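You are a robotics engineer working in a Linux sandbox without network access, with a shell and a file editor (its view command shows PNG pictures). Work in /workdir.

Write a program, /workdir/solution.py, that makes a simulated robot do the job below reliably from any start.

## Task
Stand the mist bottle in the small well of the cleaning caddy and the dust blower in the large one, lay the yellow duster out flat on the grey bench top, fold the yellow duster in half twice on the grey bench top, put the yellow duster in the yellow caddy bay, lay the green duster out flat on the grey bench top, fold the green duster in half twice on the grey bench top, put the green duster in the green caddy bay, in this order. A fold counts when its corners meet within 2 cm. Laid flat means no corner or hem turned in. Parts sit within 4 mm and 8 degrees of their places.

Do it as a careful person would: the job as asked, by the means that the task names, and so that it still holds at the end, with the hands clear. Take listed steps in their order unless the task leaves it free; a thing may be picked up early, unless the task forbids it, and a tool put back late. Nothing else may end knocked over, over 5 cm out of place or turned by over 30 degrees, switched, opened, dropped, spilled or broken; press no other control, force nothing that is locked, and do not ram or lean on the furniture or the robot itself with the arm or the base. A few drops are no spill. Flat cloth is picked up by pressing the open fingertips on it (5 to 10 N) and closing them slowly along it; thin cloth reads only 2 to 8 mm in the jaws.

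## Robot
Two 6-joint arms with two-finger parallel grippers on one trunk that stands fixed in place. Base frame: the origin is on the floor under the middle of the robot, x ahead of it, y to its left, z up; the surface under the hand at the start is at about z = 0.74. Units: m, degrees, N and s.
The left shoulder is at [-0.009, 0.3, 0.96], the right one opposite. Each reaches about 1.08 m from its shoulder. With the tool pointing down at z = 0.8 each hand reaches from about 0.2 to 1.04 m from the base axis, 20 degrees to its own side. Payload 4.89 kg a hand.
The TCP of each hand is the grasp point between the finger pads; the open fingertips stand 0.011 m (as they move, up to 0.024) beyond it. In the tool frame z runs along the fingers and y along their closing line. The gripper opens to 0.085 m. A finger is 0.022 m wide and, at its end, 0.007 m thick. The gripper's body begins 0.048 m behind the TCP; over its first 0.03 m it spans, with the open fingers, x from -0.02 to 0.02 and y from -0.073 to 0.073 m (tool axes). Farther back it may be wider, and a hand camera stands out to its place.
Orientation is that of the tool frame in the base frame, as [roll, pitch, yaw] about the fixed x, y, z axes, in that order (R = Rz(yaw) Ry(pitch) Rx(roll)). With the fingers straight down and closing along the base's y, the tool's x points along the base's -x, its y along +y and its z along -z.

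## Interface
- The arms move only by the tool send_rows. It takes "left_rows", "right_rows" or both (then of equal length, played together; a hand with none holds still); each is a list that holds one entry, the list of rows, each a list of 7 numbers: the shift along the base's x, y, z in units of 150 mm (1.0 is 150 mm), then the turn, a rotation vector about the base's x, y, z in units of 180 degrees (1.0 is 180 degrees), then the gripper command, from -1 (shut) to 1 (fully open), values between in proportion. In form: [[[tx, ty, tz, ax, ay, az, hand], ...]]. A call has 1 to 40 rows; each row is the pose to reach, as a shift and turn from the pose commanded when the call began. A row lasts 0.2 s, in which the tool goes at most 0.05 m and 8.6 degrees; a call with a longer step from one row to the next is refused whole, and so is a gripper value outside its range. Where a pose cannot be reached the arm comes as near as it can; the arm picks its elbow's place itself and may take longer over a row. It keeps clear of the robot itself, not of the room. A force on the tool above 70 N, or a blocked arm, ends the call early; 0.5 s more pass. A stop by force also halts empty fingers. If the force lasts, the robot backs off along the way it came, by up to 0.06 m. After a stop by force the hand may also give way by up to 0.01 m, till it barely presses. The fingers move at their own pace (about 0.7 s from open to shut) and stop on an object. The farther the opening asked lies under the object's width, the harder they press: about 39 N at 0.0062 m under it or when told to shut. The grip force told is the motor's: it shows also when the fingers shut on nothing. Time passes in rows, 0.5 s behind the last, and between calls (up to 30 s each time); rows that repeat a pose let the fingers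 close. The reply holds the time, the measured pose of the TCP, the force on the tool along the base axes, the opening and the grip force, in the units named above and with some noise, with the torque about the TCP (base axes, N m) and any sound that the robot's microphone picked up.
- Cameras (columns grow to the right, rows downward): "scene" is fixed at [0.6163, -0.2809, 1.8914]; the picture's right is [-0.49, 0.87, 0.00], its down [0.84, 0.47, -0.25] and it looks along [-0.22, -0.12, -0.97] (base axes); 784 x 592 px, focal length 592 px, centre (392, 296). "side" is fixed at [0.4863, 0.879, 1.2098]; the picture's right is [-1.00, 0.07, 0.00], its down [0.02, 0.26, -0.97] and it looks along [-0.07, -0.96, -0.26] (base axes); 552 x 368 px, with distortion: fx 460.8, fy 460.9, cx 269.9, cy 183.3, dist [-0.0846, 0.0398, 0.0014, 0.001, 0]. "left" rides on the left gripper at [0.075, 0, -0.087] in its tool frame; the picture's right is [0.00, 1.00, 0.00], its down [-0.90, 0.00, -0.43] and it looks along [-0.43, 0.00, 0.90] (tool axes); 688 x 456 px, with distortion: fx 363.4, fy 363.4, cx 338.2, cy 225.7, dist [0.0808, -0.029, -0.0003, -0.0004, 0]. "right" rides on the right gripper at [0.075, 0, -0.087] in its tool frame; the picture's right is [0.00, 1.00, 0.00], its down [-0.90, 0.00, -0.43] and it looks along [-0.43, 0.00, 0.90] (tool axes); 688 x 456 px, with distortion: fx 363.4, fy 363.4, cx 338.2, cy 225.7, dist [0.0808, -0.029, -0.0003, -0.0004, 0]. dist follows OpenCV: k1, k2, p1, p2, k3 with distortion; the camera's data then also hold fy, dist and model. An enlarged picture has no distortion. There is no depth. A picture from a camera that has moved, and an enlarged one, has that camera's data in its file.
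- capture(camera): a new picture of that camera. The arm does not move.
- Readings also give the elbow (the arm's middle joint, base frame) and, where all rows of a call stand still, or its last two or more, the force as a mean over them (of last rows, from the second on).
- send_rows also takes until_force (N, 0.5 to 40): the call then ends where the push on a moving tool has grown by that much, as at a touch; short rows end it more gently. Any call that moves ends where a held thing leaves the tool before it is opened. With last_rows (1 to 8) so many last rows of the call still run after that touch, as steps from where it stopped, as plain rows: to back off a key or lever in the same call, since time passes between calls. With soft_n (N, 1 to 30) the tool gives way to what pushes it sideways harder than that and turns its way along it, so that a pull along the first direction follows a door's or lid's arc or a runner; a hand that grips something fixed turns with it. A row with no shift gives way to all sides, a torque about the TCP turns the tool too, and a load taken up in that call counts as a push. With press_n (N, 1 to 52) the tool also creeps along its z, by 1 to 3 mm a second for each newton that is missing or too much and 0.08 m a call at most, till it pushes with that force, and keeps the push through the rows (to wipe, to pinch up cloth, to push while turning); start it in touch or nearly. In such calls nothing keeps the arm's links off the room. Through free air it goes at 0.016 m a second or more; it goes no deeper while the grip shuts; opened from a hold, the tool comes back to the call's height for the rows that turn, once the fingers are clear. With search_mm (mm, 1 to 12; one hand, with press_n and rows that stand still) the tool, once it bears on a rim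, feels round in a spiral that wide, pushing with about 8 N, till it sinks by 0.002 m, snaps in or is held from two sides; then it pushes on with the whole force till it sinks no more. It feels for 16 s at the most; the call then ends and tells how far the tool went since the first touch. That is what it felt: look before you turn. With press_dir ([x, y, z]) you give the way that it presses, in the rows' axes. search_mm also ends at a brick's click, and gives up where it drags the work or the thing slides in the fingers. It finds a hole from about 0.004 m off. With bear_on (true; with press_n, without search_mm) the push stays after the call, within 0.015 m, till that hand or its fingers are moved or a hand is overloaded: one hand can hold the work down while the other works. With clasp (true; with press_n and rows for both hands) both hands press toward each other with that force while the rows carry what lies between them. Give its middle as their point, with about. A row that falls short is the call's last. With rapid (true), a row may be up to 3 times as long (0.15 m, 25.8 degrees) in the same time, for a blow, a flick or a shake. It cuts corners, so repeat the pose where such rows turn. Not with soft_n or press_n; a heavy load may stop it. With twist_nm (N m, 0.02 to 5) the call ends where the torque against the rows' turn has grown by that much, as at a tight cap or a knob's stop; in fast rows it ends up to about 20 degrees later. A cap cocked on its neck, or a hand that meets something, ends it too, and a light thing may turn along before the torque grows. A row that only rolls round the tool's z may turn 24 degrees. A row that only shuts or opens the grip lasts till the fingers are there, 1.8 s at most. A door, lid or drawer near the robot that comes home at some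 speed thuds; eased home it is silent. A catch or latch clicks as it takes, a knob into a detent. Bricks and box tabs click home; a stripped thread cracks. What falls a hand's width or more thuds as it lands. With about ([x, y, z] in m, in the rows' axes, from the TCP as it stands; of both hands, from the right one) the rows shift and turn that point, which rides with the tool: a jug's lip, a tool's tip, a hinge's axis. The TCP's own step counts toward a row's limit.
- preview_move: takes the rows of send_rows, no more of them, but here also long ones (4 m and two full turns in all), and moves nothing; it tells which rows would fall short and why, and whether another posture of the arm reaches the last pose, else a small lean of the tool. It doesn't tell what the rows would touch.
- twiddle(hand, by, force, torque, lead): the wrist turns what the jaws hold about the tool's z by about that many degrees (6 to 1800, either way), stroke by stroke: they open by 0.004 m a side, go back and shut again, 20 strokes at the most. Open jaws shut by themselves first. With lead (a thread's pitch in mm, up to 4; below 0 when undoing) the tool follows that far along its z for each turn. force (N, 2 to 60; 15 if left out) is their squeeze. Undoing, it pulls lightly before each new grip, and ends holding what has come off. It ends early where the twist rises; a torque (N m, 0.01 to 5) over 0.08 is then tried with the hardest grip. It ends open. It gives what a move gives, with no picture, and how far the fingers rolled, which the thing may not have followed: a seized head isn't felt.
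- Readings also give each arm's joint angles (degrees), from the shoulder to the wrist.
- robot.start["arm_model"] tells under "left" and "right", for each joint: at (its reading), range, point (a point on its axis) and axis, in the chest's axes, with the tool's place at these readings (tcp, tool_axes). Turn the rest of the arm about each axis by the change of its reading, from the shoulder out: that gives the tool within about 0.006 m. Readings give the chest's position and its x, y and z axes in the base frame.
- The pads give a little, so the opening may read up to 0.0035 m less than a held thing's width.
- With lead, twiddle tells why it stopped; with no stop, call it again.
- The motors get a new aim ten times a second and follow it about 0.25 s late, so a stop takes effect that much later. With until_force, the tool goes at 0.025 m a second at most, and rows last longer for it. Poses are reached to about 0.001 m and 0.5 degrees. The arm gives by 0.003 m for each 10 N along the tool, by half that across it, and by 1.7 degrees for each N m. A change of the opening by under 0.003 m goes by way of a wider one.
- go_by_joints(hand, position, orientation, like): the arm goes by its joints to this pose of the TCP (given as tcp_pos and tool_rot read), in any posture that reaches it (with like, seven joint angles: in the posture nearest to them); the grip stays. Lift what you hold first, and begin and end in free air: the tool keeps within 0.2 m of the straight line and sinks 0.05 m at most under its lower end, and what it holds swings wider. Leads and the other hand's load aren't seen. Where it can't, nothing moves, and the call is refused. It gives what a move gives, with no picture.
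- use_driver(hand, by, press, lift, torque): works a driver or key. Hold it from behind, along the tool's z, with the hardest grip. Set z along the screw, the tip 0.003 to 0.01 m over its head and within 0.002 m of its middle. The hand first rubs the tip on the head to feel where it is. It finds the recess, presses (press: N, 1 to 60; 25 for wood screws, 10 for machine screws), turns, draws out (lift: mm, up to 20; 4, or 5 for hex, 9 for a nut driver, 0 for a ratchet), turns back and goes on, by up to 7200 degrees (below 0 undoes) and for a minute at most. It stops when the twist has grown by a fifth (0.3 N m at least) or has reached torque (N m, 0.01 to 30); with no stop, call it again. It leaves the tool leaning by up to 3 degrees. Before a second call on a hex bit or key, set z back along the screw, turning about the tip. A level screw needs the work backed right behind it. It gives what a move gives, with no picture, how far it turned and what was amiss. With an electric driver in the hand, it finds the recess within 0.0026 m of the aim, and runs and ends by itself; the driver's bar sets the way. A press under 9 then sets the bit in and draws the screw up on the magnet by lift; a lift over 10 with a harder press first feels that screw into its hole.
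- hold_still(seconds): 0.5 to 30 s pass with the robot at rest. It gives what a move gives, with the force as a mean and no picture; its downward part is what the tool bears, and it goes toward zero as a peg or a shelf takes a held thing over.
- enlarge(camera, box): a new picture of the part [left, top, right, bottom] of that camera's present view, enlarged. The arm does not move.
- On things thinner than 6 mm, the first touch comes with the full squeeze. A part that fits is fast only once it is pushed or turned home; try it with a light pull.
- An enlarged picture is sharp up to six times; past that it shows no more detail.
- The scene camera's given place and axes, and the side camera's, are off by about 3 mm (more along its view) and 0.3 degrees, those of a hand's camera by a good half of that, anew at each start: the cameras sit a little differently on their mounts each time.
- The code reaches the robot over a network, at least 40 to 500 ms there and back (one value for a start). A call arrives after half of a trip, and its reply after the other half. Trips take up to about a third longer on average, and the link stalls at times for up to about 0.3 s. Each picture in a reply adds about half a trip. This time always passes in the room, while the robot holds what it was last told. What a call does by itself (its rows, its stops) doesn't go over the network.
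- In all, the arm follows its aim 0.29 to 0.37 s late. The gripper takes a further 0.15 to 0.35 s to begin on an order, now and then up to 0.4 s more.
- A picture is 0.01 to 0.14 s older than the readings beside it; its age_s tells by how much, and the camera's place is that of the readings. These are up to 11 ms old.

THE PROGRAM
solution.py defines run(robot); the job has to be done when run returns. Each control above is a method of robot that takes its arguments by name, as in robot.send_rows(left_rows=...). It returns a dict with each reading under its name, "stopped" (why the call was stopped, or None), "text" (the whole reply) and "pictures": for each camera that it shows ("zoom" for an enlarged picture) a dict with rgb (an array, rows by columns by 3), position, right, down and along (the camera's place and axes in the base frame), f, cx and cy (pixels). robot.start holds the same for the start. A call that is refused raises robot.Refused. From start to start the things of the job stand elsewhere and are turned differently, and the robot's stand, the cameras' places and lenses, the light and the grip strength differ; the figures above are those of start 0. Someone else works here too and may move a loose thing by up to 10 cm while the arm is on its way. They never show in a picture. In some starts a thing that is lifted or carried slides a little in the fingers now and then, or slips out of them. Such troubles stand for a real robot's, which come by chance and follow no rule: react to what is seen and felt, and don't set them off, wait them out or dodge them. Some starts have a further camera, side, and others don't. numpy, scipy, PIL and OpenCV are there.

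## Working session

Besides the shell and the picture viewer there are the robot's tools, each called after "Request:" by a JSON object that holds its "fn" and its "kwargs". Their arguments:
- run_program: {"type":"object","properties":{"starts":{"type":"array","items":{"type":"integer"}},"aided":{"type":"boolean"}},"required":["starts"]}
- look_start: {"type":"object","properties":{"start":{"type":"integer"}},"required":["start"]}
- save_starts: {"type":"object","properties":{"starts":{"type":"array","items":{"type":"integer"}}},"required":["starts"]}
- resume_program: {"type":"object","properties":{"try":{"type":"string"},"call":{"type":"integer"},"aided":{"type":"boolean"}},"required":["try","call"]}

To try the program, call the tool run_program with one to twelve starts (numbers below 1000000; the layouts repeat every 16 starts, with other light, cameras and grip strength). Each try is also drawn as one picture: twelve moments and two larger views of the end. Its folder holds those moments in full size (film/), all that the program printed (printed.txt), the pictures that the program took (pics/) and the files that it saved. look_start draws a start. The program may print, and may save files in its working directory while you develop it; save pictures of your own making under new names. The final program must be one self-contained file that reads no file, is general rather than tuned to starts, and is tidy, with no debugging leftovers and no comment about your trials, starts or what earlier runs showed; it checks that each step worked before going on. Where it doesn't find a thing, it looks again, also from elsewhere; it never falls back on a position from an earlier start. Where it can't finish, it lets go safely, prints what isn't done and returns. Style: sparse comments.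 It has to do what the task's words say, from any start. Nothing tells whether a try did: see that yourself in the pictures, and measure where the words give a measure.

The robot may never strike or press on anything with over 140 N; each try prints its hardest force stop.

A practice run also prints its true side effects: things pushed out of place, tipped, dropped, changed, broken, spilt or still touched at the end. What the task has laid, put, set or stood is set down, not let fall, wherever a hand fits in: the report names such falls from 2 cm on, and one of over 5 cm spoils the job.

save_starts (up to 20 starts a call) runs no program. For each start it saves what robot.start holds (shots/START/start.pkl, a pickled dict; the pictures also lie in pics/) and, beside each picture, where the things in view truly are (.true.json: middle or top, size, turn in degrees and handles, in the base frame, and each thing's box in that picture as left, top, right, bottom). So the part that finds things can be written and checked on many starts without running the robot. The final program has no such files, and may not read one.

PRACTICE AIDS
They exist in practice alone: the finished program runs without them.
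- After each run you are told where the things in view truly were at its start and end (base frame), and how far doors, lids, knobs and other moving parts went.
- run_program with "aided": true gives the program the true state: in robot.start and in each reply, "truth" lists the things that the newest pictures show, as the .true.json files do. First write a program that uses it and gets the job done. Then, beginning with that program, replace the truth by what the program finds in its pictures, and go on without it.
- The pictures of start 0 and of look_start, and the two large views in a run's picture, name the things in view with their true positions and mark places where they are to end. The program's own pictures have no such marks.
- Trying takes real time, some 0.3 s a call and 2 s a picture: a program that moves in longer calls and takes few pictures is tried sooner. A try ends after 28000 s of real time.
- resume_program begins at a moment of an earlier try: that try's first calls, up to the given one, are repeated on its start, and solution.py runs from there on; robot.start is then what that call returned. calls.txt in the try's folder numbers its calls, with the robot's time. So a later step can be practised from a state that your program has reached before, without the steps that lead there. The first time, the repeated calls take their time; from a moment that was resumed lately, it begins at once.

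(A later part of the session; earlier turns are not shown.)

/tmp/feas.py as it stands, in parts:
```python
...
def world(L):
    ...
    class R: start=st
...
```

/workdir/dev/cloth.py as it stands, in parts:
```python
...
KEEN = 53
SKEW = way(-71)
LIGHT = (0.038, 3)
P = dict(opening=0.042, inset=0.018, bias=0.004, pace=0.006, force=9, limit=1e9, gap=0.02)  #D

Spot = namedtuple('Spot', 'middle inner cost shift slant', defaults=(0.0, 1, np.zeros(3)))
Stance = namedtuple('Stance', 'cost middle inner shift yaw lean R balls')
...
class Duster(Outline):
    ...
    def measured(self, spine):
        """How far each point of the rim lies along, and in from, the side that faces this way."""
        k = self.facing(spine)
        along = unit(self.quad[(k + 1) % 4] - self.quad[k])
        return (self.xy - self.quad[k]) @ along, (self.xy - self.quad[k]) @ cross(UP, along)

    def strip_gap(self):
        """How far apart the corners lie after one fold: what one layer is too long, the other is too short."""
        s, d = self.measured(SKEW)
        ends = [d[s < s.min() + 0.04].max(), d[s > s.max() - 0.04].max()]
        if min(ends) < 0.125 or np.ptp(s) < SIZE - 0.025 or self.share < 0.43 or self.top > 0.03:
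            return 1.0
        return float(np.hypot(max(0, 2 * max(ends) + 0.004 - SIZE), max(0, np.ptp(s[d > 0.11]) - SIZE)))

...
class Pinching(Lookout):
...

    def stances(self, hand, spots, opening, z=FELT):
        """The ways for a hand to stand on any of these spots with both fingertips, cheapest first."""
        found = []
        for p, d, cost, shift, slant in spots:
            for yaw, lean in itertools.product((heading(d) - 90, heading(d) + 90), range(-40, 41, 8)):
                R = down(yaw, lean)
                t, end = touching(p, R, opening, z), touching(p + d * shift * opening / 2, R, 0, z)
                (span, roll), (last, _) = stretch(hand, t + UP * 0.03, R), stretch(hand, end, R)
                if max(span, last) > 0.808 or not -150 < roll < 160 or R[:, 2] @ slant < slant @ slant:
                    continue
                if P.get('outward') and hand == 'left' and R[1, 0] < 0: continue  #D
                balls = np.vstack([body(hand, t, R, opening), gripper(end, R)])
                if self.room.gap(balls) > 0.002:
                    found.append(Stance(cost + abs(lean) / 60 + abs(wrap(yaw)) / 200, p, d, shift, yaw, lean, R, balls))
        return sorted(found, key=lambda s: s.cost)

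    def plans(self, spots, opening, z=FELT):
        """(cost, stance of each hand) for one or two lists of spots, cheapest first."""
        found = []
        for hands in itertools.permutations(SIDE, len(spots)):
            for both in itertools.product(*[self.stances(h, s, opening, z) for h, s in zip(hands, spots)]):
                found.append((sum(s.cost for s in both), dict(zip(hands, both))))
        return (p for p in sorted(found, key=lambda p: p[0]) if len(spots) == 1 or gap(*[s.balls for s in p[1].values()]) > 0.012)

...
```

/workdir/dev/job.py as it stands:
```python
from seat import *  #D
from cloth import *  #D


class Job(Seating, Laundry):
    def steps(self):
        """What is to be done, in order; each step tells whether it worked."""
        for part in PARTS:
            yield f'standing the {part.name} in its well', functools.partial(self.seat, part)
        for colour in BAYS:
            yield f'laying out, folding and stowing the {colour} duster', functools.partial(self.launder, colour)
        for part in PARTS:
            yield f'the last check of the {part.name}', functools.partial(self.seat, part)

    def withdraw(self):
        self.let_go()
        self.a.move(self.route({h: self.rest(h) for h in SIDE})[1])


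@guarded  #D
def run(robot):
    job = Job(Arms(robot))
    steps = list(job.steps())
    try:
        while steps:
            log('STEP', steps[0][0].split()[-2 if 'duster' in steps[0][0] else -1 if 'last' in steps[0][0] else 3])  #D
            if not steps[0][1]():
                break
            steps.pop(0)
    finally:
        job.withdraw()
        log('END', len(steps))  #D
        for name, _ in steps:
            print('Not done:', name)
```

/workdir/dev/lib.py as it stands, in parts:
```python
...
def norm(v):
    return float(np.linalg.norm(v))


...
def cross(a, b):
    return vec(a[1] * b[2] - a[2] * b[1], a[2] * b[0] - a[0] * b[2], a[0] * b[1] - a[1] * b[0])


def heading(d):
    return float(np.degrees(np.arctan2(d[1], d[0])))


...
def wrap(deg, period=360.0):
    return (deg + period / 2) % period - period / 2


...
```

```bash
cd /workdir; cat dev/hands.py; cat solution.py; cat /tmp/feas.py; cat dev/fake.py
```

```text
from sight import *  #D
PARTS = (BOTTLE, BLOWER)
EYE, GAZE = vec(0.075, 0, -0.087), unit(vec(-0.43, 0, 0.9))


class Mishap(Exception):
    pass


def easy(hand, p, R):
    """Whether the arm takes this pose with room to spare, well ahead of the trunk."""
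    joints, span, roll = wrist(hand, p, R)
    return 0.25 < span < 0.8 and -150 < roll < 160 and joints[:, 0].min() > 0.17


class Hands:
    """Moves that keep clear of the room and of the other arm."""

    def __init__(self, arms):
        self.a, self.mid = arms, 0.0
        self.room = Room(behind=[block((-0.72, 0), (1, 4), 0, 3)])

    def rest(self, hand):
        return [(vec(0.56, self.mid + 0.44 * SIDE[hand], 1.0), down(), 1.0)]

    def clearance(self, ways, start=None, load=None, without=()):
        """The least room that is left on these ways; load gives the balls that a hand carries."""
        def gaps(row):
            balls = [np.vstack([body(h, p, R, (g + 1) * 0.0425), placed((load or {}).get(h, np.zeros((0, 4))), p, R)])
                     for h, (p, R, g) in zip(SIDE, row)]
            return np.r_[gap(*balls) - 0.008, [0.82 - stretch(h, p, R)[0] for h, (p, R, _) in zip(SIDE, row)],
                         self.room.gaps(np.vstack(balls), without)]

        now = {h: self.a.pose(h) for h in SIDE}
        poses = self.a.rows({h: ways.get(h, []) for h in SIDE}, 0.25, start or now)
        tight = 0 if start else np.minimum(0, gaps(now.values()) - 0.003)
        self.why = lambda: min(((g.min(), int(g.argmin()), row[0][0], row[1][0]) for row in zip(*poses.values()) for g in [gaps(row) - tight]), key=lambda x: x[0])  #D
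        return min(((gaps(row) - tight).min() for row in zip(*poses.values())), default=1.0)

    def route(self, goals, start=None):
        """The clearance and the waypoints of a way to each hand's goals: up first, then round the other arm."""
        best = None
        for aside, height in ((0, 0.84), (0.1, 0.86), (0, 0.95), (0.2, 0.95)):
            ways = {}
            for h, points in goals.items():
                (here, R, _), (q, S, g) = start[h] if start else self.a.pose(h), points[0]
                p, step = at(here, max(here[2], height)), vec(0, aside * SIDE[h], 0)
                q = at(q, max(q[2], height)) + step
                roll, half = stretch(h, q, S)[1] - stretch(h, p, R)[1], (p + step + q) / 2
                ways[h] = [(p, reaching(h, p, R, 0.812)) if p[2] > here[2] + 0.005 else (),
                           (p + step, reaching(h, p + step, R, 0.812)) if aside and p[2] < 0.99 else (),
                           (half, reaching(h, half, R @ turn(UP, -SIDE[h] * roll / 2), 0.812), g) if abs(roll) > 140 else (),
                           (q, reaching(h, q, S, 0.812), g), *(points if norm(q - points[0][0]) > 0.001 else [(), *points[1:]])]
            clear = self.clearance(ways, start)
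            if not best or clear > best[0] + 0.002:
                best = clear, ways
            if clear > 0:
                break
        return best

    def travel(self, goals, **options):
        clear, ways = self.route(goals)
        if clear < 0: self.clearance(ways); log('TIGHT', self.why())  #D
        stopped = self.a.move(ways, **options)
        short = max(norm(self.a.pos(h) - points[-1][0]) for h, points in goals.items())
        if stopped or short > 0.012:
            raise Mishap(stopped or 'out of reach')


class Lookout(Hands):
    """Finds the things on the bench and keeps the model of the room up to date."""

    def __init__(self, arms):
        super().__init__(arms)
        self.caddy = self.near = self.wall = None
        self.guesses, self.heaps, self.stocktakes = {part: [] for part in PARTS}, {}, 0
        self.chance = np.random.default_rng(0)

    def overview(self):
        """Four pictures of the bench from high up, each time from somewhat elsewhere."""
        shift, pictures = (0, 0.07, -0.07)[self.stocktakes % 3], []
        self.stocktakes += 1
        for ys in ((0.33, -0.3), (0.03, -0.58)):
            self.travel({h: [(vec(0.345 + abs(shift) / 3, y + shift, 1.2), down(), 1.0)] for h, y in zip(SIDE, ys)}, hold=2)
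            pictures += [self.a.see(h).balanced() for h in SIDE]
        return pictures

    def take_stock(self):
        pictures = self.overview()
        self.place_caddy(*find_caddy(pictures))
        if not self.wall:
            self.place_walls(*find_walls(pictures))
        self.place_tub(pictures)
        response, basket = find_basket(pictures)
        if response > 0.35:
            yaw = heading(basket.R[:, 0])
            self.room['basket'] = [block(basket.p, np.add(BASKET, 0.02), yaw, BASKET_TOP + 0.005),
                                   block(basket.p, np.subtract(BASKET, 0.06), yaw, BASKET_TOP + 0.035)]
            self.room['beyond'] = [block((self.wall + 0.16, basket.p[1] + 0.64), (1, 1), 0, 3)]
            self.mid = min(0.0, basket.p[1] - 0.329)
        for part in PARTS:
            self.place_part(part, [pose for _, pose in part.search(pictures)[:2]])
        self.heaps = {colour: find_heap(pictures, colour, basket.p if response > 0.35 else None) for colour in BAYS}
        log('stock', 'wall', self.wall, 'basket', response, basket.p, 'mid', self.mid, self.heaps, {p.name: [(g.p, g.R[:, 2]) for g in v] for p, v in self.guesses.items()})  #D

    def place_caddy(self, quality, pose):
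        log('caddy', quality, pose.p, heading(pose.R[:, 0]))  #D
        if quality < 0.4:
            raise Mishap('the caddy is out of sight')
        self.caddy, yaw = pose, heading(pose.R[:, 0])
        self.near = max((pose.p + pose.R @ vec(BAY[0], y, 0))[0] for y in (-0.135, 0.135)) + 0.001
        self.room['caddy'] = [wall for colour in BAYS for wall in frame(self.bay(colour), BAY, yaw, RIM, 0.004)]
        self.room['caddy'] += [block(pose.p + pose.R @ at(PLATE, 0), 2 * np.array(PLATE[2:4]), yaw, PLATE[6])]
        self.room['caddy'] += [block(self.well(part), (0, 0), 0, RIM, part.radius + 0.005) for part in PARTS]

    def place_walls(self, response, ahead, right):
        if response < 0.3:
            raise Mishap('the wall is out of sight')
        self.wall = ahead
        self.room['walls'] = [block((ahead + 0.5, 0), (1, 4), 0, 3), block((0, right - 0.5), (4, 1), 0, 3)]

    def place_tub(self, pictures):
        response, tub = find_tub(pictures)
        log('tub', response, tub.p, heading(tub.R[:, 0]))  #D
        if response > 0.3:
            self.room['tub'] = frame(tub.p, np.add(TUB, 0.004), heading(tub.R[:, 0]), TUB_TOP, 0.019)

    def place_part(self, part, poses):
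        self.guesses[part] = poses
        self.room[part.name] = part.blocks(poses[0]) if poses else []

    def bay(self, colour):
        return at(self.caddy.p + self.caddy.R @ BAYS[colour], FLOOR)

    def well(self, part):
        return at(self.caddy.p + self.caddy.R @ part.well, FLOOR)

    def check_caddy(self, pictures):
        """Find the caddy anew, and shift each picture's camera so that they all agree on its place."""
        found = CADDY.fit(pictures, self.caddy, (0.003, 0.003, 0, 0, 0, 0.015))
        self.place_caddy(*(found if found[0] > 0.5 else max(found, find_caddy(pictures), key=lambda x: x[0])))
        for picture in pictures if len(pictures) > 1 else ():
            _, seen = CADDY.fit([picture], self.caddy, (0.002, 0.002, 0.002, 0, 0, 0.008))
            R = self.caddy.R @ seen.R.T
            log('  register', _, (seen.p - self.caddy.p) * 1000, heading(R[:, 0]))  #D
            picture.pos, picture.axes = self.caddy.p + R @ (picture.pos - seen.p), picture.axes @ R.T

    def views(self, hand, target, other):
        """(cost, two poses) from which a hand sees a point from two sides, past the balls of the other arm."""
        found = []
        for yaw, pitch in itertools.product(range(-180, 180, 15), (32, 48)):
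            R = down(yaw, pitch - 25.5)
            eye = target - R @ GAZE * 0.3
            p = eye - R @ EYE
            if easy(hand, p, R):
                balls = body(hand, p, R, 0.085)
                line = np.c_[np.linspace(eye, target - R @ GAZE * 0.06, 13), np.full(13, 0.01)]
                if self.room.gap(balls) > 0.02 and gap(balls, other) > 0.035:
                    hidden = gap(line, other) < 0 or self.room.gap(line) < 0
                    found.append((hidden + (48 - pitch) / 60 + 0.2 * self.chance.random(), yaw, stretch(hand, p, R)[1], (p, R, 1.0)))
        pairs = [(a[0] + b[0] + abs(abs(wrap(a[1] - b[1])) - 80) / 50 + degrees(a[3][1] @ self.a.rot(hand).T) / 300, a[3], b[3])
                 for a, b in itertools.permutations(found, 2) if abs(a[2] - b[2]) < 140 and abs(wrap(a[1] - b[1])) > 40]
        return sorted(pairs, key=lambda pair: pair[0])

    def inspect(self, target, holder=None):
        """Two close pictures of a point; a hand that holds something stays where it is."""
        options = []
        for hand in SIDE.keys() - {holder}:
            p, R, _ = self.a.pose(holder) if holder else self.rest(OTHER[hand])[0]
            options += [(*pair, hand) for pair in self.views(hand, target, body(OTHER[hand], p, R, 0.05))[:16]]
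        for _, first, second, hand in sorted(options, key=lambda option: option[0]):
            goals = {h: [first] if h == hand else self.rest(h) for h in SIDE if h != holder}
            there = {h: goals[h][0] if h in goals else self.a.pose(h) for h in SIDE}
            if self.route({hand: [second]}, there)[0] > 0 and self.route(goals)[0] > 0:
                self.travel(goals, hold=2)
                pictures = [self.a.see(hand).balanced()]
                self.travel({hand: [second]}, hold=2)
                log('inspect', hand, _, first[0], second[0])  #D
                return pictures + [self.a.see(hand).balanced()]
        raise Mishap('no view within reach')
import sys; sys.path.insert(0,'/workdir/dev')
from job import *
def shot(a,h,name,c,half):
    p=a.zoom(h,[c+vec(x,y,0)*half for x in(-1,1) for y in(-1,1)]); save(name+'.png',p.rgb); pickle.dump(p.data,open(name+'.pkl','wb'))
def aim(target,dist,yaw,pitch):
    R=down(yaw,pitch-25.5)
    return target-R@GAZE*dist-R@EYE,R,1.0
def close(w,name,c,yaws=(-90,-70,-110,-50),half=0.04):
    for pitch,yaw in itertools.product((50,40,30,20),yaws):
        goal={'left':[aim(c,0.27,yaw,pitch)],'right':w.rest('right')}
        if easy('left',*goal['left'][0][:2]) and w.route(goal)[0]>0:
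            w.travel(goal,hold=2); return shot(w.a,'left',f'{name}{w.n:02d}',c,half)
    log('noview')
TRIALS=[(0.042,0.015,7,0.006),(0.042,0.021,12,0.006),(0.042,0.015,7,0),(0.032,0.021,9,0.006),(0.055,0.021,9,0.006),(0.042,0.021,7,0.02),(0.042,0.021,7,0.006)]
@guarded
def run(robot):
    w=Job(Arms(robot)); a=w.a; S=start_no(); colour='yellow'; P['limit']=1900; log('STEP',colour); fake=os.environ.get('FAKE')
    def fold(v,setting,only):
        def hook(plan):
            P['outward']=P['trial']=False
            shot(a,'left',f'P{w.n:02d}',w.tips('left')+UP*0.012,0.022)
            if only:
                w.press(plan,5); o=P['opening']+0.004
                a.play({h:[(a.pos(h)+s.inner*0.0006*(-1)**i-a.rot(h)[:,2]*(tip(o*f)-tip(0)),a.rot(h),jaw(o*f)) for i,f in enumerate(np.linspace(0,1,8)[1:])] for h,s in plan.items()},press_n=5)
            return only
        P.update(zip(('opening','inset','force','pace'),setting),hook=hook,outward=True,trial=True)
        try:
            try: w.second_fold(v)
            except Mishap as e:
                if 'reach' not in str(e): raise
                log('inward'); P['outward']=False; w.second_fold(v)
        finally: P['outward']=P['trial']=False
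    t=S*2
    for n in range(1 if fake else 9):
        if time.time()-T0>P['limit']-300: return
        v=w.flatten(colour,n>0)
        if not v: return
        try:
            w.first_fold(v); v=w.look(colour)
            if v.strip_gap()>0.035: log('REDO'); continue
            for _ in range(4 if (S//16)%2==0 and not fake else 0):
                if time.time()-T0>P['limit']: return
                t+=1; fold(v,TRIALS[t%len(TRIALS)],True); v=w.look(colour)
                k=v.facing(SKEW)
                if v.sides[(k+2)%4]<SIZE-0.012:
                    p,q=v.quad[(k+2)%4],v.quad[(k+3)%4]; u=unit(q-p); i=cross(UP,u); d=(SIZE+0.006-v.sides[(k+2)%4])/2
                    w.stroke(v,[p+u*0.02+i*0.03,q-u*0.02+i*0.03],[-u*d,u*d],5); v=w.look(colour)
                if v.strip_gap()>0.045: break
            if v.strip_gap()>0.035: log('REDO'); continue
            fold(v,(0.042,(0.015,0.021)[(S+n)%2],9,0.006),False); v=w.look(colour); close(w,'F',at(v.quad[v.facing(way(90))],TOP)+vec(-0.01,-0.008,0))
            if v.stack_gap()<0.04:
                w.stow(colour,v); w.stowed(colour,0.02)
                close(w,'G',w.bay(colour)+vec(0.06,0.06,0))
        except Mishap as e: log('MISHAP',e); w.let_go()
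import sys,os,pickle,glob,json; sys.path.insert(0,'/workdir/dev'); os.chdir('/tmp')
from job import *
import dbg,hands,cloth,sight
for m in (hands,cloth,sight): m.log=lambda *a:0
def world(L):
    st=pickle.load(open(f'/workdir/shots/{L}/start.pkl','rb'))
    class R: start=st
    w=Job(Arms(R)); S=[Picture(d).balanced() for d in pickle.load(open(f'/workdir/dev/data/O{L}.pkl','rb'))]
    f=f'/tmp/w{L}.pkl'
    if os.path.exists(f): w.__dict__.update(pickle.load(open(f,'rb')))
    else:
        w.overview=lambda:S; w.take_stock(); del w.overview
        for part in PARTS: w.place_part(part,[Pose(w.well(part),np.eye(3))])
        pickle.dump({k:getattr(w,k) for k in('room','caddy','near','wall','mid')},open(f,'wb'))
    w.a.now=dict(st)
    for h in SIDE: w.a.now[h+'_tcp_pos']=w.rest(h)[0][0]; w.a.now[h+'_tool_rot']=[180,0,180]
    return w
if __name__=='__main__':
  for L in (0,3,5):
    w=world(L); print('layout',L,round(w.near,3),round(w.wall,3),round(w.mid,3),w.caddy.p.round(3))
    for ang in (180,165,150,135,120,-165,-150,-135,-120,0,-30,30):
        u=way(ang); half=0.145*abs(u[1])+0.0725*abs(u[0]); c=vec(w.near+0.02+half,w.mid,0)
        spine,hems=c+u*0.06,c-u*0.052; across=cross(u,UP)
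        for name,sl in (('slant',(0.13,0.01)),):
            spots=[[Spot(p,across,0,0,s)] for p,s in ((spine,-u*sl[0]),(hems,u*sl[1]))]
            got=list(itertools.islice(w.plans(spots,0.045),2))
            print(' ',ang,name,[(round(k,2),{h:(round(wrap(s.yaw)),s.lean,'S' if norm(s.middle-spine)<1e-6 else 'H') for h,s in p.items()},round(gap(*[s.balls for s in p.values()]),3)) for k,p in got])
"""Kinematic stand-in for smoke tests: python3 dev/fake.py layout"""
import sys,os,pickle,json,glob,runpy,copy
sys.path.insert(0,'/workdir/dev'); os.environ['FAKE']='1'
from lib import *
L=int(sys.argv[1]); d=f'/tmp/fake/000_start{L}'; os.system(f'rm -rf {d}; mkdir -p {d}'); os.chdir(d)
class Refused(Exception): pass
class Fake:
    Refused=Refused
    def __init__(s):
        s.start=pickle.load(open(f'/workdir/shots/{L%16}/start.pkl','rb')); T={}
        for f in glob.glob(f'/workdir/shots/{L%16}/pics/*.true.json'):
            for t in json.load(open(f))['things']: T[t['name']]=t
        s.start['truth']=list(T.values()); s.cx,s.cy=T['grey bench top']['top'][:2]; s.mid=min(0,T['grey bench top']['top'][1]+0.23)
        s.p={h:np.array(s.start[h+'_tcp_pos']) for h in SIDE}; s.R={h:Rot.from_euler('xyz',s.start[h+'_tool_rot'],degrees=True).as_matrix() for h in SIDE}
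        s.start['pictures']={k:v for k,v in s.start['pictures'].items()}
        s.w={h:0.085 for h in SIDE}; s.t=0; s.k=0; s.rng=np.random.default_rng(L)
        s.tex=blur(s.rng.normal(size=(1500,1500)).astype(np.float32),1.2)*0.15+1; s.tex=np.maximum(s.tex,0.5)
    def reply(s,**kw):
        r={'stopped':None,'text':'','time_s':s.t,'pictures':{}}
        for h in SIDE:
            r.update({h+'_tcp_pos':s.p[h].round(4).tolist(),h+'_tool_rot':Rot.from_matrix(s.R[h]).as_euler('xyz',degrees=True).round(1).tolist(),h+'_force':[0,0,0],h+'_moment':[0,0,0],h+'_grip_width':max(s.w[h],0.0034),h+'_finger_force':40*(s.w[h]<0.003)})
        return {**r,**kw}
    def send_rows(s,left_rows=None,right_rows=None,**kw):
        json.dumps([left_rows,right_rows,kw]); n=set()
        for h,rows in (('left',left_rows),('right',right_rows)):
            if not rows: continue
            rows=np.array(rows[0]); n.add(len(rows)); assert 1<=len(rows)<=40 and np.abs(rows[:,6]).max()<=1
            full=np.vstack([np.zeros(7),rows]); k=3 if kw.get('rapid') else 1
            assert np.linalg.norm(np.diff(full[:,:3],axis=0),axis=1).max()*0.15<=0.0501*k,'step'
            rs=Rot.from_rotvec(full[:,3:6]*np.pi); assert np.degrees((rs[1:]*rs[:-1].inv()).magnitude()).max()<=8.61*k,'turn'
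            if kw.get('until_force'): rows=rows[:max(1,len(rows)//6)]
            for r in rows:
                p=s.p[h]+r[:3]*0.15; R=Rot.from_rotvec(r[3:6]*np.pi).as_matrix()@s.R[h]; sp,ro=stretch(h,p,R)
                if sp>0.82 or abs(ro)>175: print('  far',h,p.round(3),round(sp,3),round(ro)); break
            r=rows[-1]; s.p[h]=s.p[h]+r[:3]*0.15; s.R[h]=Rot.from_rotvec(r[3:6]*np.pi).as_matrix()@s.R[h]; s.w[h]=(r[6]+1)*0.0425
        assert len(n)==1; s.t+=0.7+0.2*n.pop()
        g=gap(*[body(h,s.p[h],s.R[h],s.w[h]) for h in SIDE])
        if g<0: print('  arms close',g,s.p)
        if kw.get('press_n'): s.k+=1
        return s.reply()
    def hold_still(s,seconds): s.t+=seconds; return s.reply()
    def pic(s,c,box=None):
        if c not in SIDE: return s.start['pictures'][c]
        R=s.R[c]; d=dict(position=s.p[c]+R@vec(.075,0,-.087),right=R@vec(0,1,0),down=R@unit(vec(-.9,0,-.43)),along=R@unit(vec(-.43,0,.9)),f=363.4,cx=338.2,cy=225.7,rgb=None)
        if box:
            k=688/(box[2]-box[0]); d.update(f=363.4*k,cx=(338.2-box[0])*k,cy=(225.7-box[1])*k)
        uv=np.stack(np.meshgrid(np.arange(688.),np.arange(456.)),-1); P=Picture(d).onto(uv,0.743)
        rng=np.random.default_rng(L*100+s.k); q=np.array([[-1,-1],[1,-1],[1,1],[-1,1]])*0.145
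        q=q*(1-rng.random((4,1))*rng.choice([0.03,0.15,0.3,0.7]))+vec(s.cx+0.21,-0.02)
        log=open('log.txt').read() if os.path.exists('log.txt') else ''; log=log[log.rfind('STEP'):]; green=log.startswith('STEP green'); log=log[max(0,log.rfind('REDO')):]
        if log.count('FOLD ')==1: q=np.array([[-1,-.5],[1,-.5],[1,.5],[-1,.5]])@turn(UP,-19)[:2,:2]*0.145+vec(s.cx+0.2,s.mid)
        if log.count('FOLD ')>=2: q=np.array([[-1,-1],[1,-1],[1,1],[-1,1]])*0.0725+vec(s.cx+0.035+0.055+0.0725,s.mid)
        if 'trail' not in log: q=np.array([way(x)[:2] for x in range(0,360,30)])*0.08+next(t['centre'][:2] for t in s.start['truth'] if t['name']==('green' if green else 'yellow')+' duster')
        if 'STOW' in log: q=np.array([[-1,-1],[1,-1],[1,1],[-1,1]])*0.07+vec(s.cx-0.16+(-0.0965 if green else 0.0965),s.cy+0.035)
        cell=lambda p:(np.asarray(p)[...,:2]+vec(0,1))*750
        m=np.zeros((1500,1500),np.uint8); cv2.fillPoly(m,[cell(q).astype(np.int32)],1)
        u=cell(P).astype(np.float32); T=cv2.remap(s.tex*m,u[...,0],u[...,1],1)[...,None]
        d['rgb']=np.clip(np.where(T>0.4,T*(vec(60,150,80) if green else vec(190,160,40)),150),0,255).astype(np.uint8); return d
    def capture(s,camera): return s.reply(pictures={camera:s.pic(camera)})
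    def enlarge(s,camera,box): json.dumps(box); return s.reply(pictures={'zoom':s.pic(camera,box)})
import job,hands
S=[Picture(d).balanced() for d in pickle.load(open(f'/workdir/dev/data/O{L%16}.pkl','rb'))]
_ov=hands.Lookout.overview
hands.Lookout.overview=lambda s:(_ov(s),S)[1]; hands.Lookout.check_caddy=lambda s,p:0
_ts=hands.Lookout.take_stock
def ts(s):
    _ts(s)
    for part in job.PARTS: s.place_part(part,[job.Pose(s.well(part),np.eye(3))])
hands.Lookout.take_stock=ts; job.Seating.seat=lambda s,p:True
f=Fake(); runpy.run_path('/workdir/solution.py')['run'](f); print('ok',L,round(f.t))
```

```bash
cd /workdir; sed -n 268,301p dev/cloth.py; cat dev/story.py; cat /tmp/rect.py; cat /tmp/st.py; cat /tmp/t12.py; cat dev/pick.py
```

```text
        """The relief of a duster within a rectangle of the bench, told apart from the bay's walls."""
        a, y = self.a, (low[1] + high[1]) / 2
        hand = 'right' if y < 0.03 else 'left'
        for x in max(0.3, low[0] + 0.12) - np.arange(0, 0.15, 0.01):
            spots = [vec(x, y + s * 0.055 * SIDE[hand], 1.135) for s in (-1, 1)]
            R = reaching(hand, spots[0], down())
            if x < 0.27 or a.expect(hand, (spots[1], R)).project(vec(low[0], y, TOP))[1] > -5:
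                break
        grid = Grid(low, high, 0.0008)
        corners = [vec(x, y + s * (high[1] - y), TOP) for x in (low[0], high[0]) for s in (-0.9, 0.9)]
        self.travel({hand: [(spots[1], R, 1.0)], OTHER[hand]: self.rest(OTHER[hand])}, hold=2)
        first = a.zoom(hand, corners)
        a.move({hand: [(spots[0], R)]}, hold=2)
        second = a.zoom(hand, corners)
        relief = Relief(first, second, grid, colour, tallest, self.walls(colour, first.pos, grid))
        self.n += 1; self.name = f'L{self.n:02d}'; self.last = relief  #D
        pickle.dump((first.data, second.data, grid, colour, self.caddy), open(self.name + '.pkl', 'wb')); save(self.name + '.png', draw(relief))  #D
        if relief.mask.sum() * grid.res ** 2 < 0.003:
            self.astray = True
            raise Mishap('the duster is out of sight')
        v = Duster(relief)
        log('look', self.name, hand, 'area', v.share, 'sides', v.sides, 'top', v.top, 'wavy', v.wavy, 'blunt', v.blunt, 'keen', v.keen.round(), 'gaps', v.strip_gap(), v.stack_gap())  #D
        return v

    def walls(self, colour, eye, grid):
        """Where the walls of a bay show in a raster of the bench."""
        mask = np.zeros(grid.shape, np.uint8)
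        for wall in frame(self.bay(colour), BAY, heading(self.caddy.R[:, 0]), RIM, 0.004):
            points = cuboid(wall, FLOOR)
            cells = grid.cell(points + (points - eye) * points[:, 2:] / (eye[2] - TOP - points[:, 2:]))
            cv2.fillConvexPoly(mask, cv2.convexHull(cells.round().astype(np.int32)), 1)
        return cv2.dilate(mask, disc(2)) > 0

    def watch_caddy(self):
import sys,glob,re
run=sys.argv[1]
for d in sorted(glob.glob(f'/workdir/runs/{run}_start*'),key=lambda d:int(re.findall(r'\d+',d)[-1])):
    if len(sys.argv)>2 and d.split('start')[-1] not in sys.argv[2].split(','): continue
    out=[]
    for l in open(d+'/log.txt'):
        w=l.split()
        if len(w)<2 or l[0]!='[': continue
        last=w[0]
        if w[1]=='look': 
            g=min(map(float,w[-2:])) if 'gaps' in w else 1
            if out and out[-1].startswith(('FOLD1','C')) and g<1: g=float(w[-2 if out[-1]=='FOLD1' else -1]); out.append(f"[{w[2][1:]}:{float(w[5]):.2f} g{g*1000:.0f}]")
            else: out.append(f"[{w[2][1:]}:{float(w[5]):.2f}]")
        elif w[1]=='taut': out.append(f"{float(w[2])*100:.0f}{'+' if w[8]=='True' else '-'}")
        elif w[1]=='kind' and w[2]!='A': out[-1]+=w[2]
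        elif w[1]=='LIGHT': out.append('l')
        elif w[1]=='ENDSEEN': out.append('E'+w[2].replace('[','').replace(']','')[:0]+','.join(str(round(float(x))) for x in re.findall(r'-?[\d.]+',w[2]))+f'b{float(w[3]):.2f}')
        elif w[1]=='drawn': out.append('d')
        elif w[1] in('brush','bare','FLIP','STOW'): out.append(w[1])
        elif w[1]=='CURE': out.append(f'cure{w[2]}{float(w[4]):.0f}')
        elif w[1]=='TRY': out.append(f'v{w[2]}:{float(w[4])*1000:.1f}')
        elif w[1]=='CATCH': out.append(f'C{float(w[2])*1000:.1f}/{float(w[3])*1000:.1f}')
        elif w[1]=='INBAY': out.append(f'BAY{float(w[2])*1000:.0f}/{float(w[3])*1e4:.0f}')
        elif w[1] in('END','REDO','searched','shift'): out.append(w[1]+(w[2] if w[1]=='END' else ''))
        elif w[1]=='plan': out.append('p')
        elif w[1]=='in': out.append('i')
        elif w[1]=='MISHAP': out.append('M('+' '.join(w[2:7])[:22]+')')
        elif w[1] in('tilt','TRIAL','AGAIN','TIGHT','CRASH','cannot','trail','FOLD','STEP'): out.append(w[1]+(w[2] if w[1] in('tilt','STEP','FOLD') else '')+('('+','.join(w[3:])+')' if w[1]=='FOLD' and len(w)>3 else ''))
    print(d.split('start')[-1],last,' '.join(out).replace('trail','T'))
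import sys,glob,os,pickle; sys.path.insert(0,'/workdir/dev'); os.chdir('/tmp')
from cloth import *
run,pat,cols=sys.argv[1],sys.argv[2],int(sys.argv[3]); ims=[]
for f in sorted(glob.glob(f'/workdir/runs/{run}_start*/{pat}.pkl'),key=lambda f:(f.split('/')[-2],f[-6:])):
    p=Picture(pickle.load(open(f,'rb'))); z=TOP+(0.012 if f[-7]=='G' else 0.008)
    c=p.onto(vec(p.rgb.shape[1]/2,p.rgb.shape[0]/2),z)
    g=Grid(c[:2]-vec(0.06,0.05),c[:2]+vec(0.03,0.04),0.0003)
    im=p.flat(g,z)[:300,:300].copy()
    cv2.putText(im,f.split('start')[1][:-4],(3,14),0,0.5,(255,0,0),1); cv2.line(im,(220,290),(220+int(0.02/g.res),290),(255,0,0),2); ims.append(im)
ims+=[ims[0]*0]*(-len(ims)%cols); save('/tmp/m.png',np.vstack([np.hstack(ims[i:i+cols]) for i in range(0,len(ims),cols)]))
import sys; sys.path.insert(0,'/tmp')
from t12 import *
import re,glob
# strips right after FOLD 1: rectified so that the spine is at the bottom; rgb and heights
out=[]
for run in sys.argv[2].split(','):
  for d in sorted(glob.glob(f'/workdir/runs/{run}_start*')):
    L=open(d+'/log.txt').read().split('\n'); s=d.split('start')[1]
    for i,l in enumerate(L):
        if ' FOLD 1' in l:
            nxt=next((m for m in L[i:i+14] if ' look ' in m),None)
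            if nxt: out.append((run,s,int(nxt.split()[2][1:]),[m for m in L[i-1:i+12] if 'pinched' in m or 'taut' in m or 'tilt' in m]))
ims=[]
for run,s,l,info in out:
    v=V(run,s,l); k=v.facing(SKEW); a,b=v.quad[k],v.quad[(k+1)%4]; u=unit(b-a); n=cross(UP,u); m=(a+b)/2
    S,D=np.meshgrid(np.arange(-0.17,0.17,0.001),np.arange(0.175,-0.012,-0.001)); pts=m+S[...,None]*u+D[...,None]*n
    pts2=v.relief.behind(pts); cell=v.relief.grid.cell(pts2).astype(np.float32)
    rgb=cv2.remap(v.relief.rgb,cell[...,0],cell[...,1],cv2.INTER_LINEAR).astype(np.float32); sh=blur(rgb,0.7); rgb=np.clip(sh+2*(sh-blur(rgb,4)),0,255).astype(np.uint8)
    h=cv2.remap(v.relief.height*v.relief.mask,cell[...,0],cell[...,1],cv2.INTER_LINEAR); col=cv2.applyColorMap(np.clip(h/0.02*255,0,255).astype(np.uint8),cv2.COLORMAP_TURBO)[...,::-1].copy()
    for im in (rgb,col): im[175-145,::6]=(255,0,0); im[::6,25]=im[::6,315]=(255,0,0)
    w=[re.search(r'w=(\S+)',x).group(1) for x in info if 'pinched' in x][:2]
    cv2.putText(rgb,f'{run} {s}:{l} w{w}',(28,170),0,0.45,(255,0,0),1); ims.append(np.vstack([rgb,col]))
c=int(sys.argv[1]); ims+=[ims[0]*0]*(-len(ims)%c); save('/tmp/m.png',np.vstack([np.hstack(ims[i:i+c]) for i in range(0,len(ims),c)]))
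import sys,os,pickle; sys.path.insert(0,'/workdir/dev'); os.chdir('/tmp')
from cloth import *
def V(run,s,l):
    d=pickle.load(open(f'/workdir/runs/{run}_start{s}/L{int(l):02d}.pkl','rb'))
    return Duster(Relief(Picture(d[0]),Picture(d[1]),d[2],d[3],0.07,np.zeros(d[2].shape,bool)))
if __name__=='__main__':
  ims=[]
  for x in sys.argv[2:]:
    run,s,ls=x.split(':')
    for l in ls.split(','):
        v=V(run,s,l); strip=v.share>0.38; S,D=v.measured(SKEW if strip else way(180)); g=v.strip_gap() if strip else v.stack_gap()
        n=420 if strip else 270; im=cv2.getRectSubPix(np.ascontiguousarray(v.relief.rgb),(n,n),tuple(map(float,v.relief.grid.cell(v.middle+(v.middle-v.relief.eye)*XY*0.02)))); im=cv2.resize(im,(270,270))
        for i,t in enumerate([f'{s}:{l} g{g*1000:.0f} d{D.max()*1000:.0f} s{np.ptp(S[D>0.7*D.max()])*1000:.0f}',f'a{v.share:.3f} t{v.top*1000:.0f}']): cv2.putText(im,t,(3,14+248*i),0,0.5,(255,0,0),1)
        cv2.line(im,(240,265),(240+int(0.02/0.0008*270/n),265),(255,0,0),2); ims.append(im)
  c=int(sys.argv[1]); ims+=[ims[0]*0]*(-len(ims)%c); save('/tmp/m.png',np.vstack([np.hstack(ims[i:i+c]) for i in range(0,len(ims),c)]))
import sys,cv2,numpy as np
# pick.py run cols width start:L ...   (picture over height map, cropped to the cloth)
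run,cols,w=sys.argv[1],int(sys.argv[2]),int(sys.argv[3]); ims=[]; both='rgb' not in sys.argv
for x in sys.argv[4:]:
    if ':' not in x: continue
    s,ls=x.split(':')
    for l in ls.split(','):
        im=cv2.imread(f'/workdir/runs/{run}_start{s}/L{int(l):02d}.png'); W=im.shape[1]//2
        ys,xs=np.nonzero(im[:,W:].max(2)); m=(int((xs.min()+xs.max())/2),int((ys.min()+ys.max())/2)); n=int(max(np.ptp(xs),np.ptp(ys)))+40
        a,b=[cv2.resize(cv2.getRectSubPix(np.ascontiguousarray(x),(n,n),m),(w,w),interpolation=cv2.INTER_AREA) for x in (im[:,:W],im[:,W:])]
        cv2.putText(a,f'{s}:{l}',(4,w-5),0,0.5,(255,255,255),1); ims.append(np.vstack([a,b]) if both else a)
ims+=[ims[0]*0]*(-len(ims)%cols)
cv2.imwrite('/tmp/m.png',np.vstack([np.hstack(ims[i:i+cols]) for i in range(0,len(ims),cols)]))
```

```bash
cd /workdir; python3 - <<'EOF'
import re
s=open('dev/cloth.py').read()
s=s.replace("SKEW = way(-71)\n","SPINE = way(192)\n")
s=s.replace("P = dict(opening=0.042, inset=0.018, bias=0.004, pace=0.006, force=9, limit=1e9, gap=0.02)  #D","P = dict(opening=0.042, inset=0.026, bias=0.003, force=14, limit=1e9, gap=0.02, stow=(0.065, 0.02))  #D")
s=s.replace("s, d = self.measured(SKEW)","s, d = self.measured(SPINE)")
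# stances
s=s.replace('''    def stances(self, hand, spots, opening, z=FELT):''','''    def stances(self, hand, spots, opening, z):''')
s=s.replace('''            for yaw, lean in itertools.product((heading(d) - 90, heading(d) + 90), range(-40, 41, 8)):''',
'''            for yaw, lean in itertools.product((heading(d) - 90, heading(d) + 90), range(-40, 41, 4 if len(spots) == 1 else 8)):''')
s=s.replace('''not -150 < roll < 160 or R[:, 2] @ slant < slant @ slant:
                    continue
                if P.get('outward') and hand == 'left' and R[1, 0] < 0: continue  #D
''','''abs(roll) > (168 if len(spots) == 1 else 155):
                    continue
''')
s=s.replace('''Spot = namedtuple('Spot', 'middle inner cost shift slant', defaults=(0.0, 1, np.zeros(3)))''','''Spot = namedtuple('Spot', 'middle inner cost shift slant', defaults=(0.0, 1, np.zeros(3)))''')
s=s.replace('''found.append(Stance(cost + abs(lean) / 60 + abs(wrap(yaw)) / 200, p, d, shift, yaw, lean, R, balls))''',
'''effort = abs(lean) / 60 + abs(wrap(yaw)) / 200 + 20 * norm(R[:, 2] * XY - slant) * norm(slant)
                    found.append(Stance(cost + effort, p, d, shift, yaw, lean, R, balls))''')
open('dev/cloth.py','w').write(s)
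EOF
cat > /tmp/f2.py <<'EOF'
from feas import *
for L in range(16):
    w=world(L); out=[]
    for skew,dy in ((12,0.06),(8,0.06),(16,0.06),(4,0.06),(20,0.06),(12,0.03),(12,0.09)):
        u=way(180+skew); sp=vec(w.near+0.05,w.mid+dy,0)
        spine,hems=sp-u*0.014,sp-u*(0.145-0.026); across=cross(u,UP)
        got=[p for p in itertools.islice(w.plans([[Spot(spine,across,0,0)],[Spot(hems,across,0,0)]],0.042),200) if norm(p[1]['right'].middle-spine)<1e-6]
        got=sorted(got,key=lambda p:abs(p[1]['left'].lean)*3+abs(p[1]['right'].lean))[:1]
        out.append([(round(wrap(p['right'].yaw)),p['right'].lean,round(wrap(p['left'].yaw)),p['left'].lean) for k,p in got])
    print(L,round(w.near,3),round(w.mid,3),*out)
EOF
cd /tmp; time python3 f2.py
```

```text
0 0.681 0.0 [(12, 28, -168, 0)] [(8, 28, -172, 0)] [(16, 28, -164, 0)] [(4, 32, -176, 0)] [(20, 24, -160, 0)] [(12, 28, -168, 0)] [(12, 28, -168, 0)]
1 0.631 0.0 [(12, 28, -168, 0)] [(8, 28, -172, 0)] [(16, 28, -164, 0)] [(4, 32, -176, 0)] [(20, 24, -160, 0)] [(12, 28, -168, 0)] [(12, 28, -168, 0)]
2 0.632 0.0 [(12, 28, -168, 0)] [(8, 28, -172, 0)] [(16, 28, -164, 0)] [(4, 32, -176, 0)] [(20, 24, -160, 0)] [(12, 28, -168, 0)] [(12, 28, -168, 0)]
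3 0.682 -0.049 [(12, 28, -168, 0)] [(8, 28, -172, 0)] [(16, 24, -164, 0)] [(4, 28, -176, 0)] [(20, 24, -160, 0)] [(12, 28, -168, 0)] [(12, 28, -168, 0)]
4 0.682 0.0 [(12, 28, -168, 0)] [(8, 28, -172, 0)] [(16, 28, -164, 0)] [(4, 32, -176, 0)] [(20, 24, -160, 0)] [(12, 28, -168, 0)] [(12, 28, -168, 0)]
5 0.681 0.0 [(12, 28, -168, 0)] [(8, 28, -172, 0)] [(16, 28, -164, 0)] [(4, 32, -176, 0)] [(20, 24, -160, 0)] [(12, 28, -168, 0)] [(12, 28, -168, 0)]
6 0.631 0.0 [(12, 28, -168, 0)] [(8, 28, -172, 0)] [(16, 28, -164, 0)] [(4, 32, -176, 0)] [(20, 24, -160, 0)] [(12, 28, -168, 0)] [(12, 28, -168, 0)]
7 0.683 0.0 [(12, 28, -168, 0)] [(8, 28, -172, 0)] [(16, 28, -164, 0)] [(4, 32, -176, 0)] [(20, 24, -160, 0)] [(12, 28, -168, 0)] [(12, 28, -168, 0)]
8 0.631 0.0 [(12, 28, -168, 0)] [(8, 28, -172, 0)] [(16, 28, -164, 0)] [(4, 32, -176, 0)] [(20, 24, -160, 0)] [(12, 28, -168, 0)] [(12, 28, -168, 0)]
9 0.682 0.0 [(12, 28, -168, 0)] [(8, 28, -172, 0)] [(16, 28, -164, 0)] [(4, 32, -176, 0)] [(20, 24, -160, 0)] [(12, 28, -168, 0)] [(12, 28, -168, 0)]
10 0.633 0.0 [(12, 28, -168, 0)] [(8, 28, -172, 0)] [(16, 28, -164, 0)] [(4, 32, -176, 0)] [(20, 24, -160, 0)] [(12, 28, -168, 0)] [(12, 28, -168, 0)]
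11 0.629 0.0 [(12, 28, -168, 0)] [(8, 28, -172, 0)] [(16, 28, -164, 0)] [(4, 32, -176, 0)] [(20, 24, -160, 0)] [(12, 28, -168, 0)] [(12, 28, -168, 0)]
12 0.631 0.0 [(12, 28, -168, 0)] [(8, 28, -172, 0)] [(16, 28, -164, 0)] [(4, 32, -176, 0)] [(20, 24, -160, 0)] [(12, 28, -168, 0)] [(12, 28, -168, 0)]
13 0.682 -0.051 [(12, 28, -168, 0)] [(8, 28, -172, 0)] [(16, 24, -164, 0)] [(4, 28, -176, 0)] [(20, 24, -160, 0)] [(12, 28, -168, 0)] [(12, 28, -168, 0)]
14 0.682 -0.001 [(12, 28, -168, 0)] [(8, 28, -172, 0)] [(16, 28, -164, 0)] [(4, 32, -176, 0)] [(20, 24, -160, 0)] [(12, 28, -168, 0)] [(12, 28, -168, 0)]
15 0.681 0.0 [(12, 28, -168, 0)] [(8, 28, -172, 0)] [(16, 28, -164, 0)] [(4, 32, -176, 0)] [(20, 24, -160, 0)] [(12, 28, -168, 0)] [(12, 28, -168, 0)]
real	0m54.866s
user	0m54.292s
sys	0m0.469s
```

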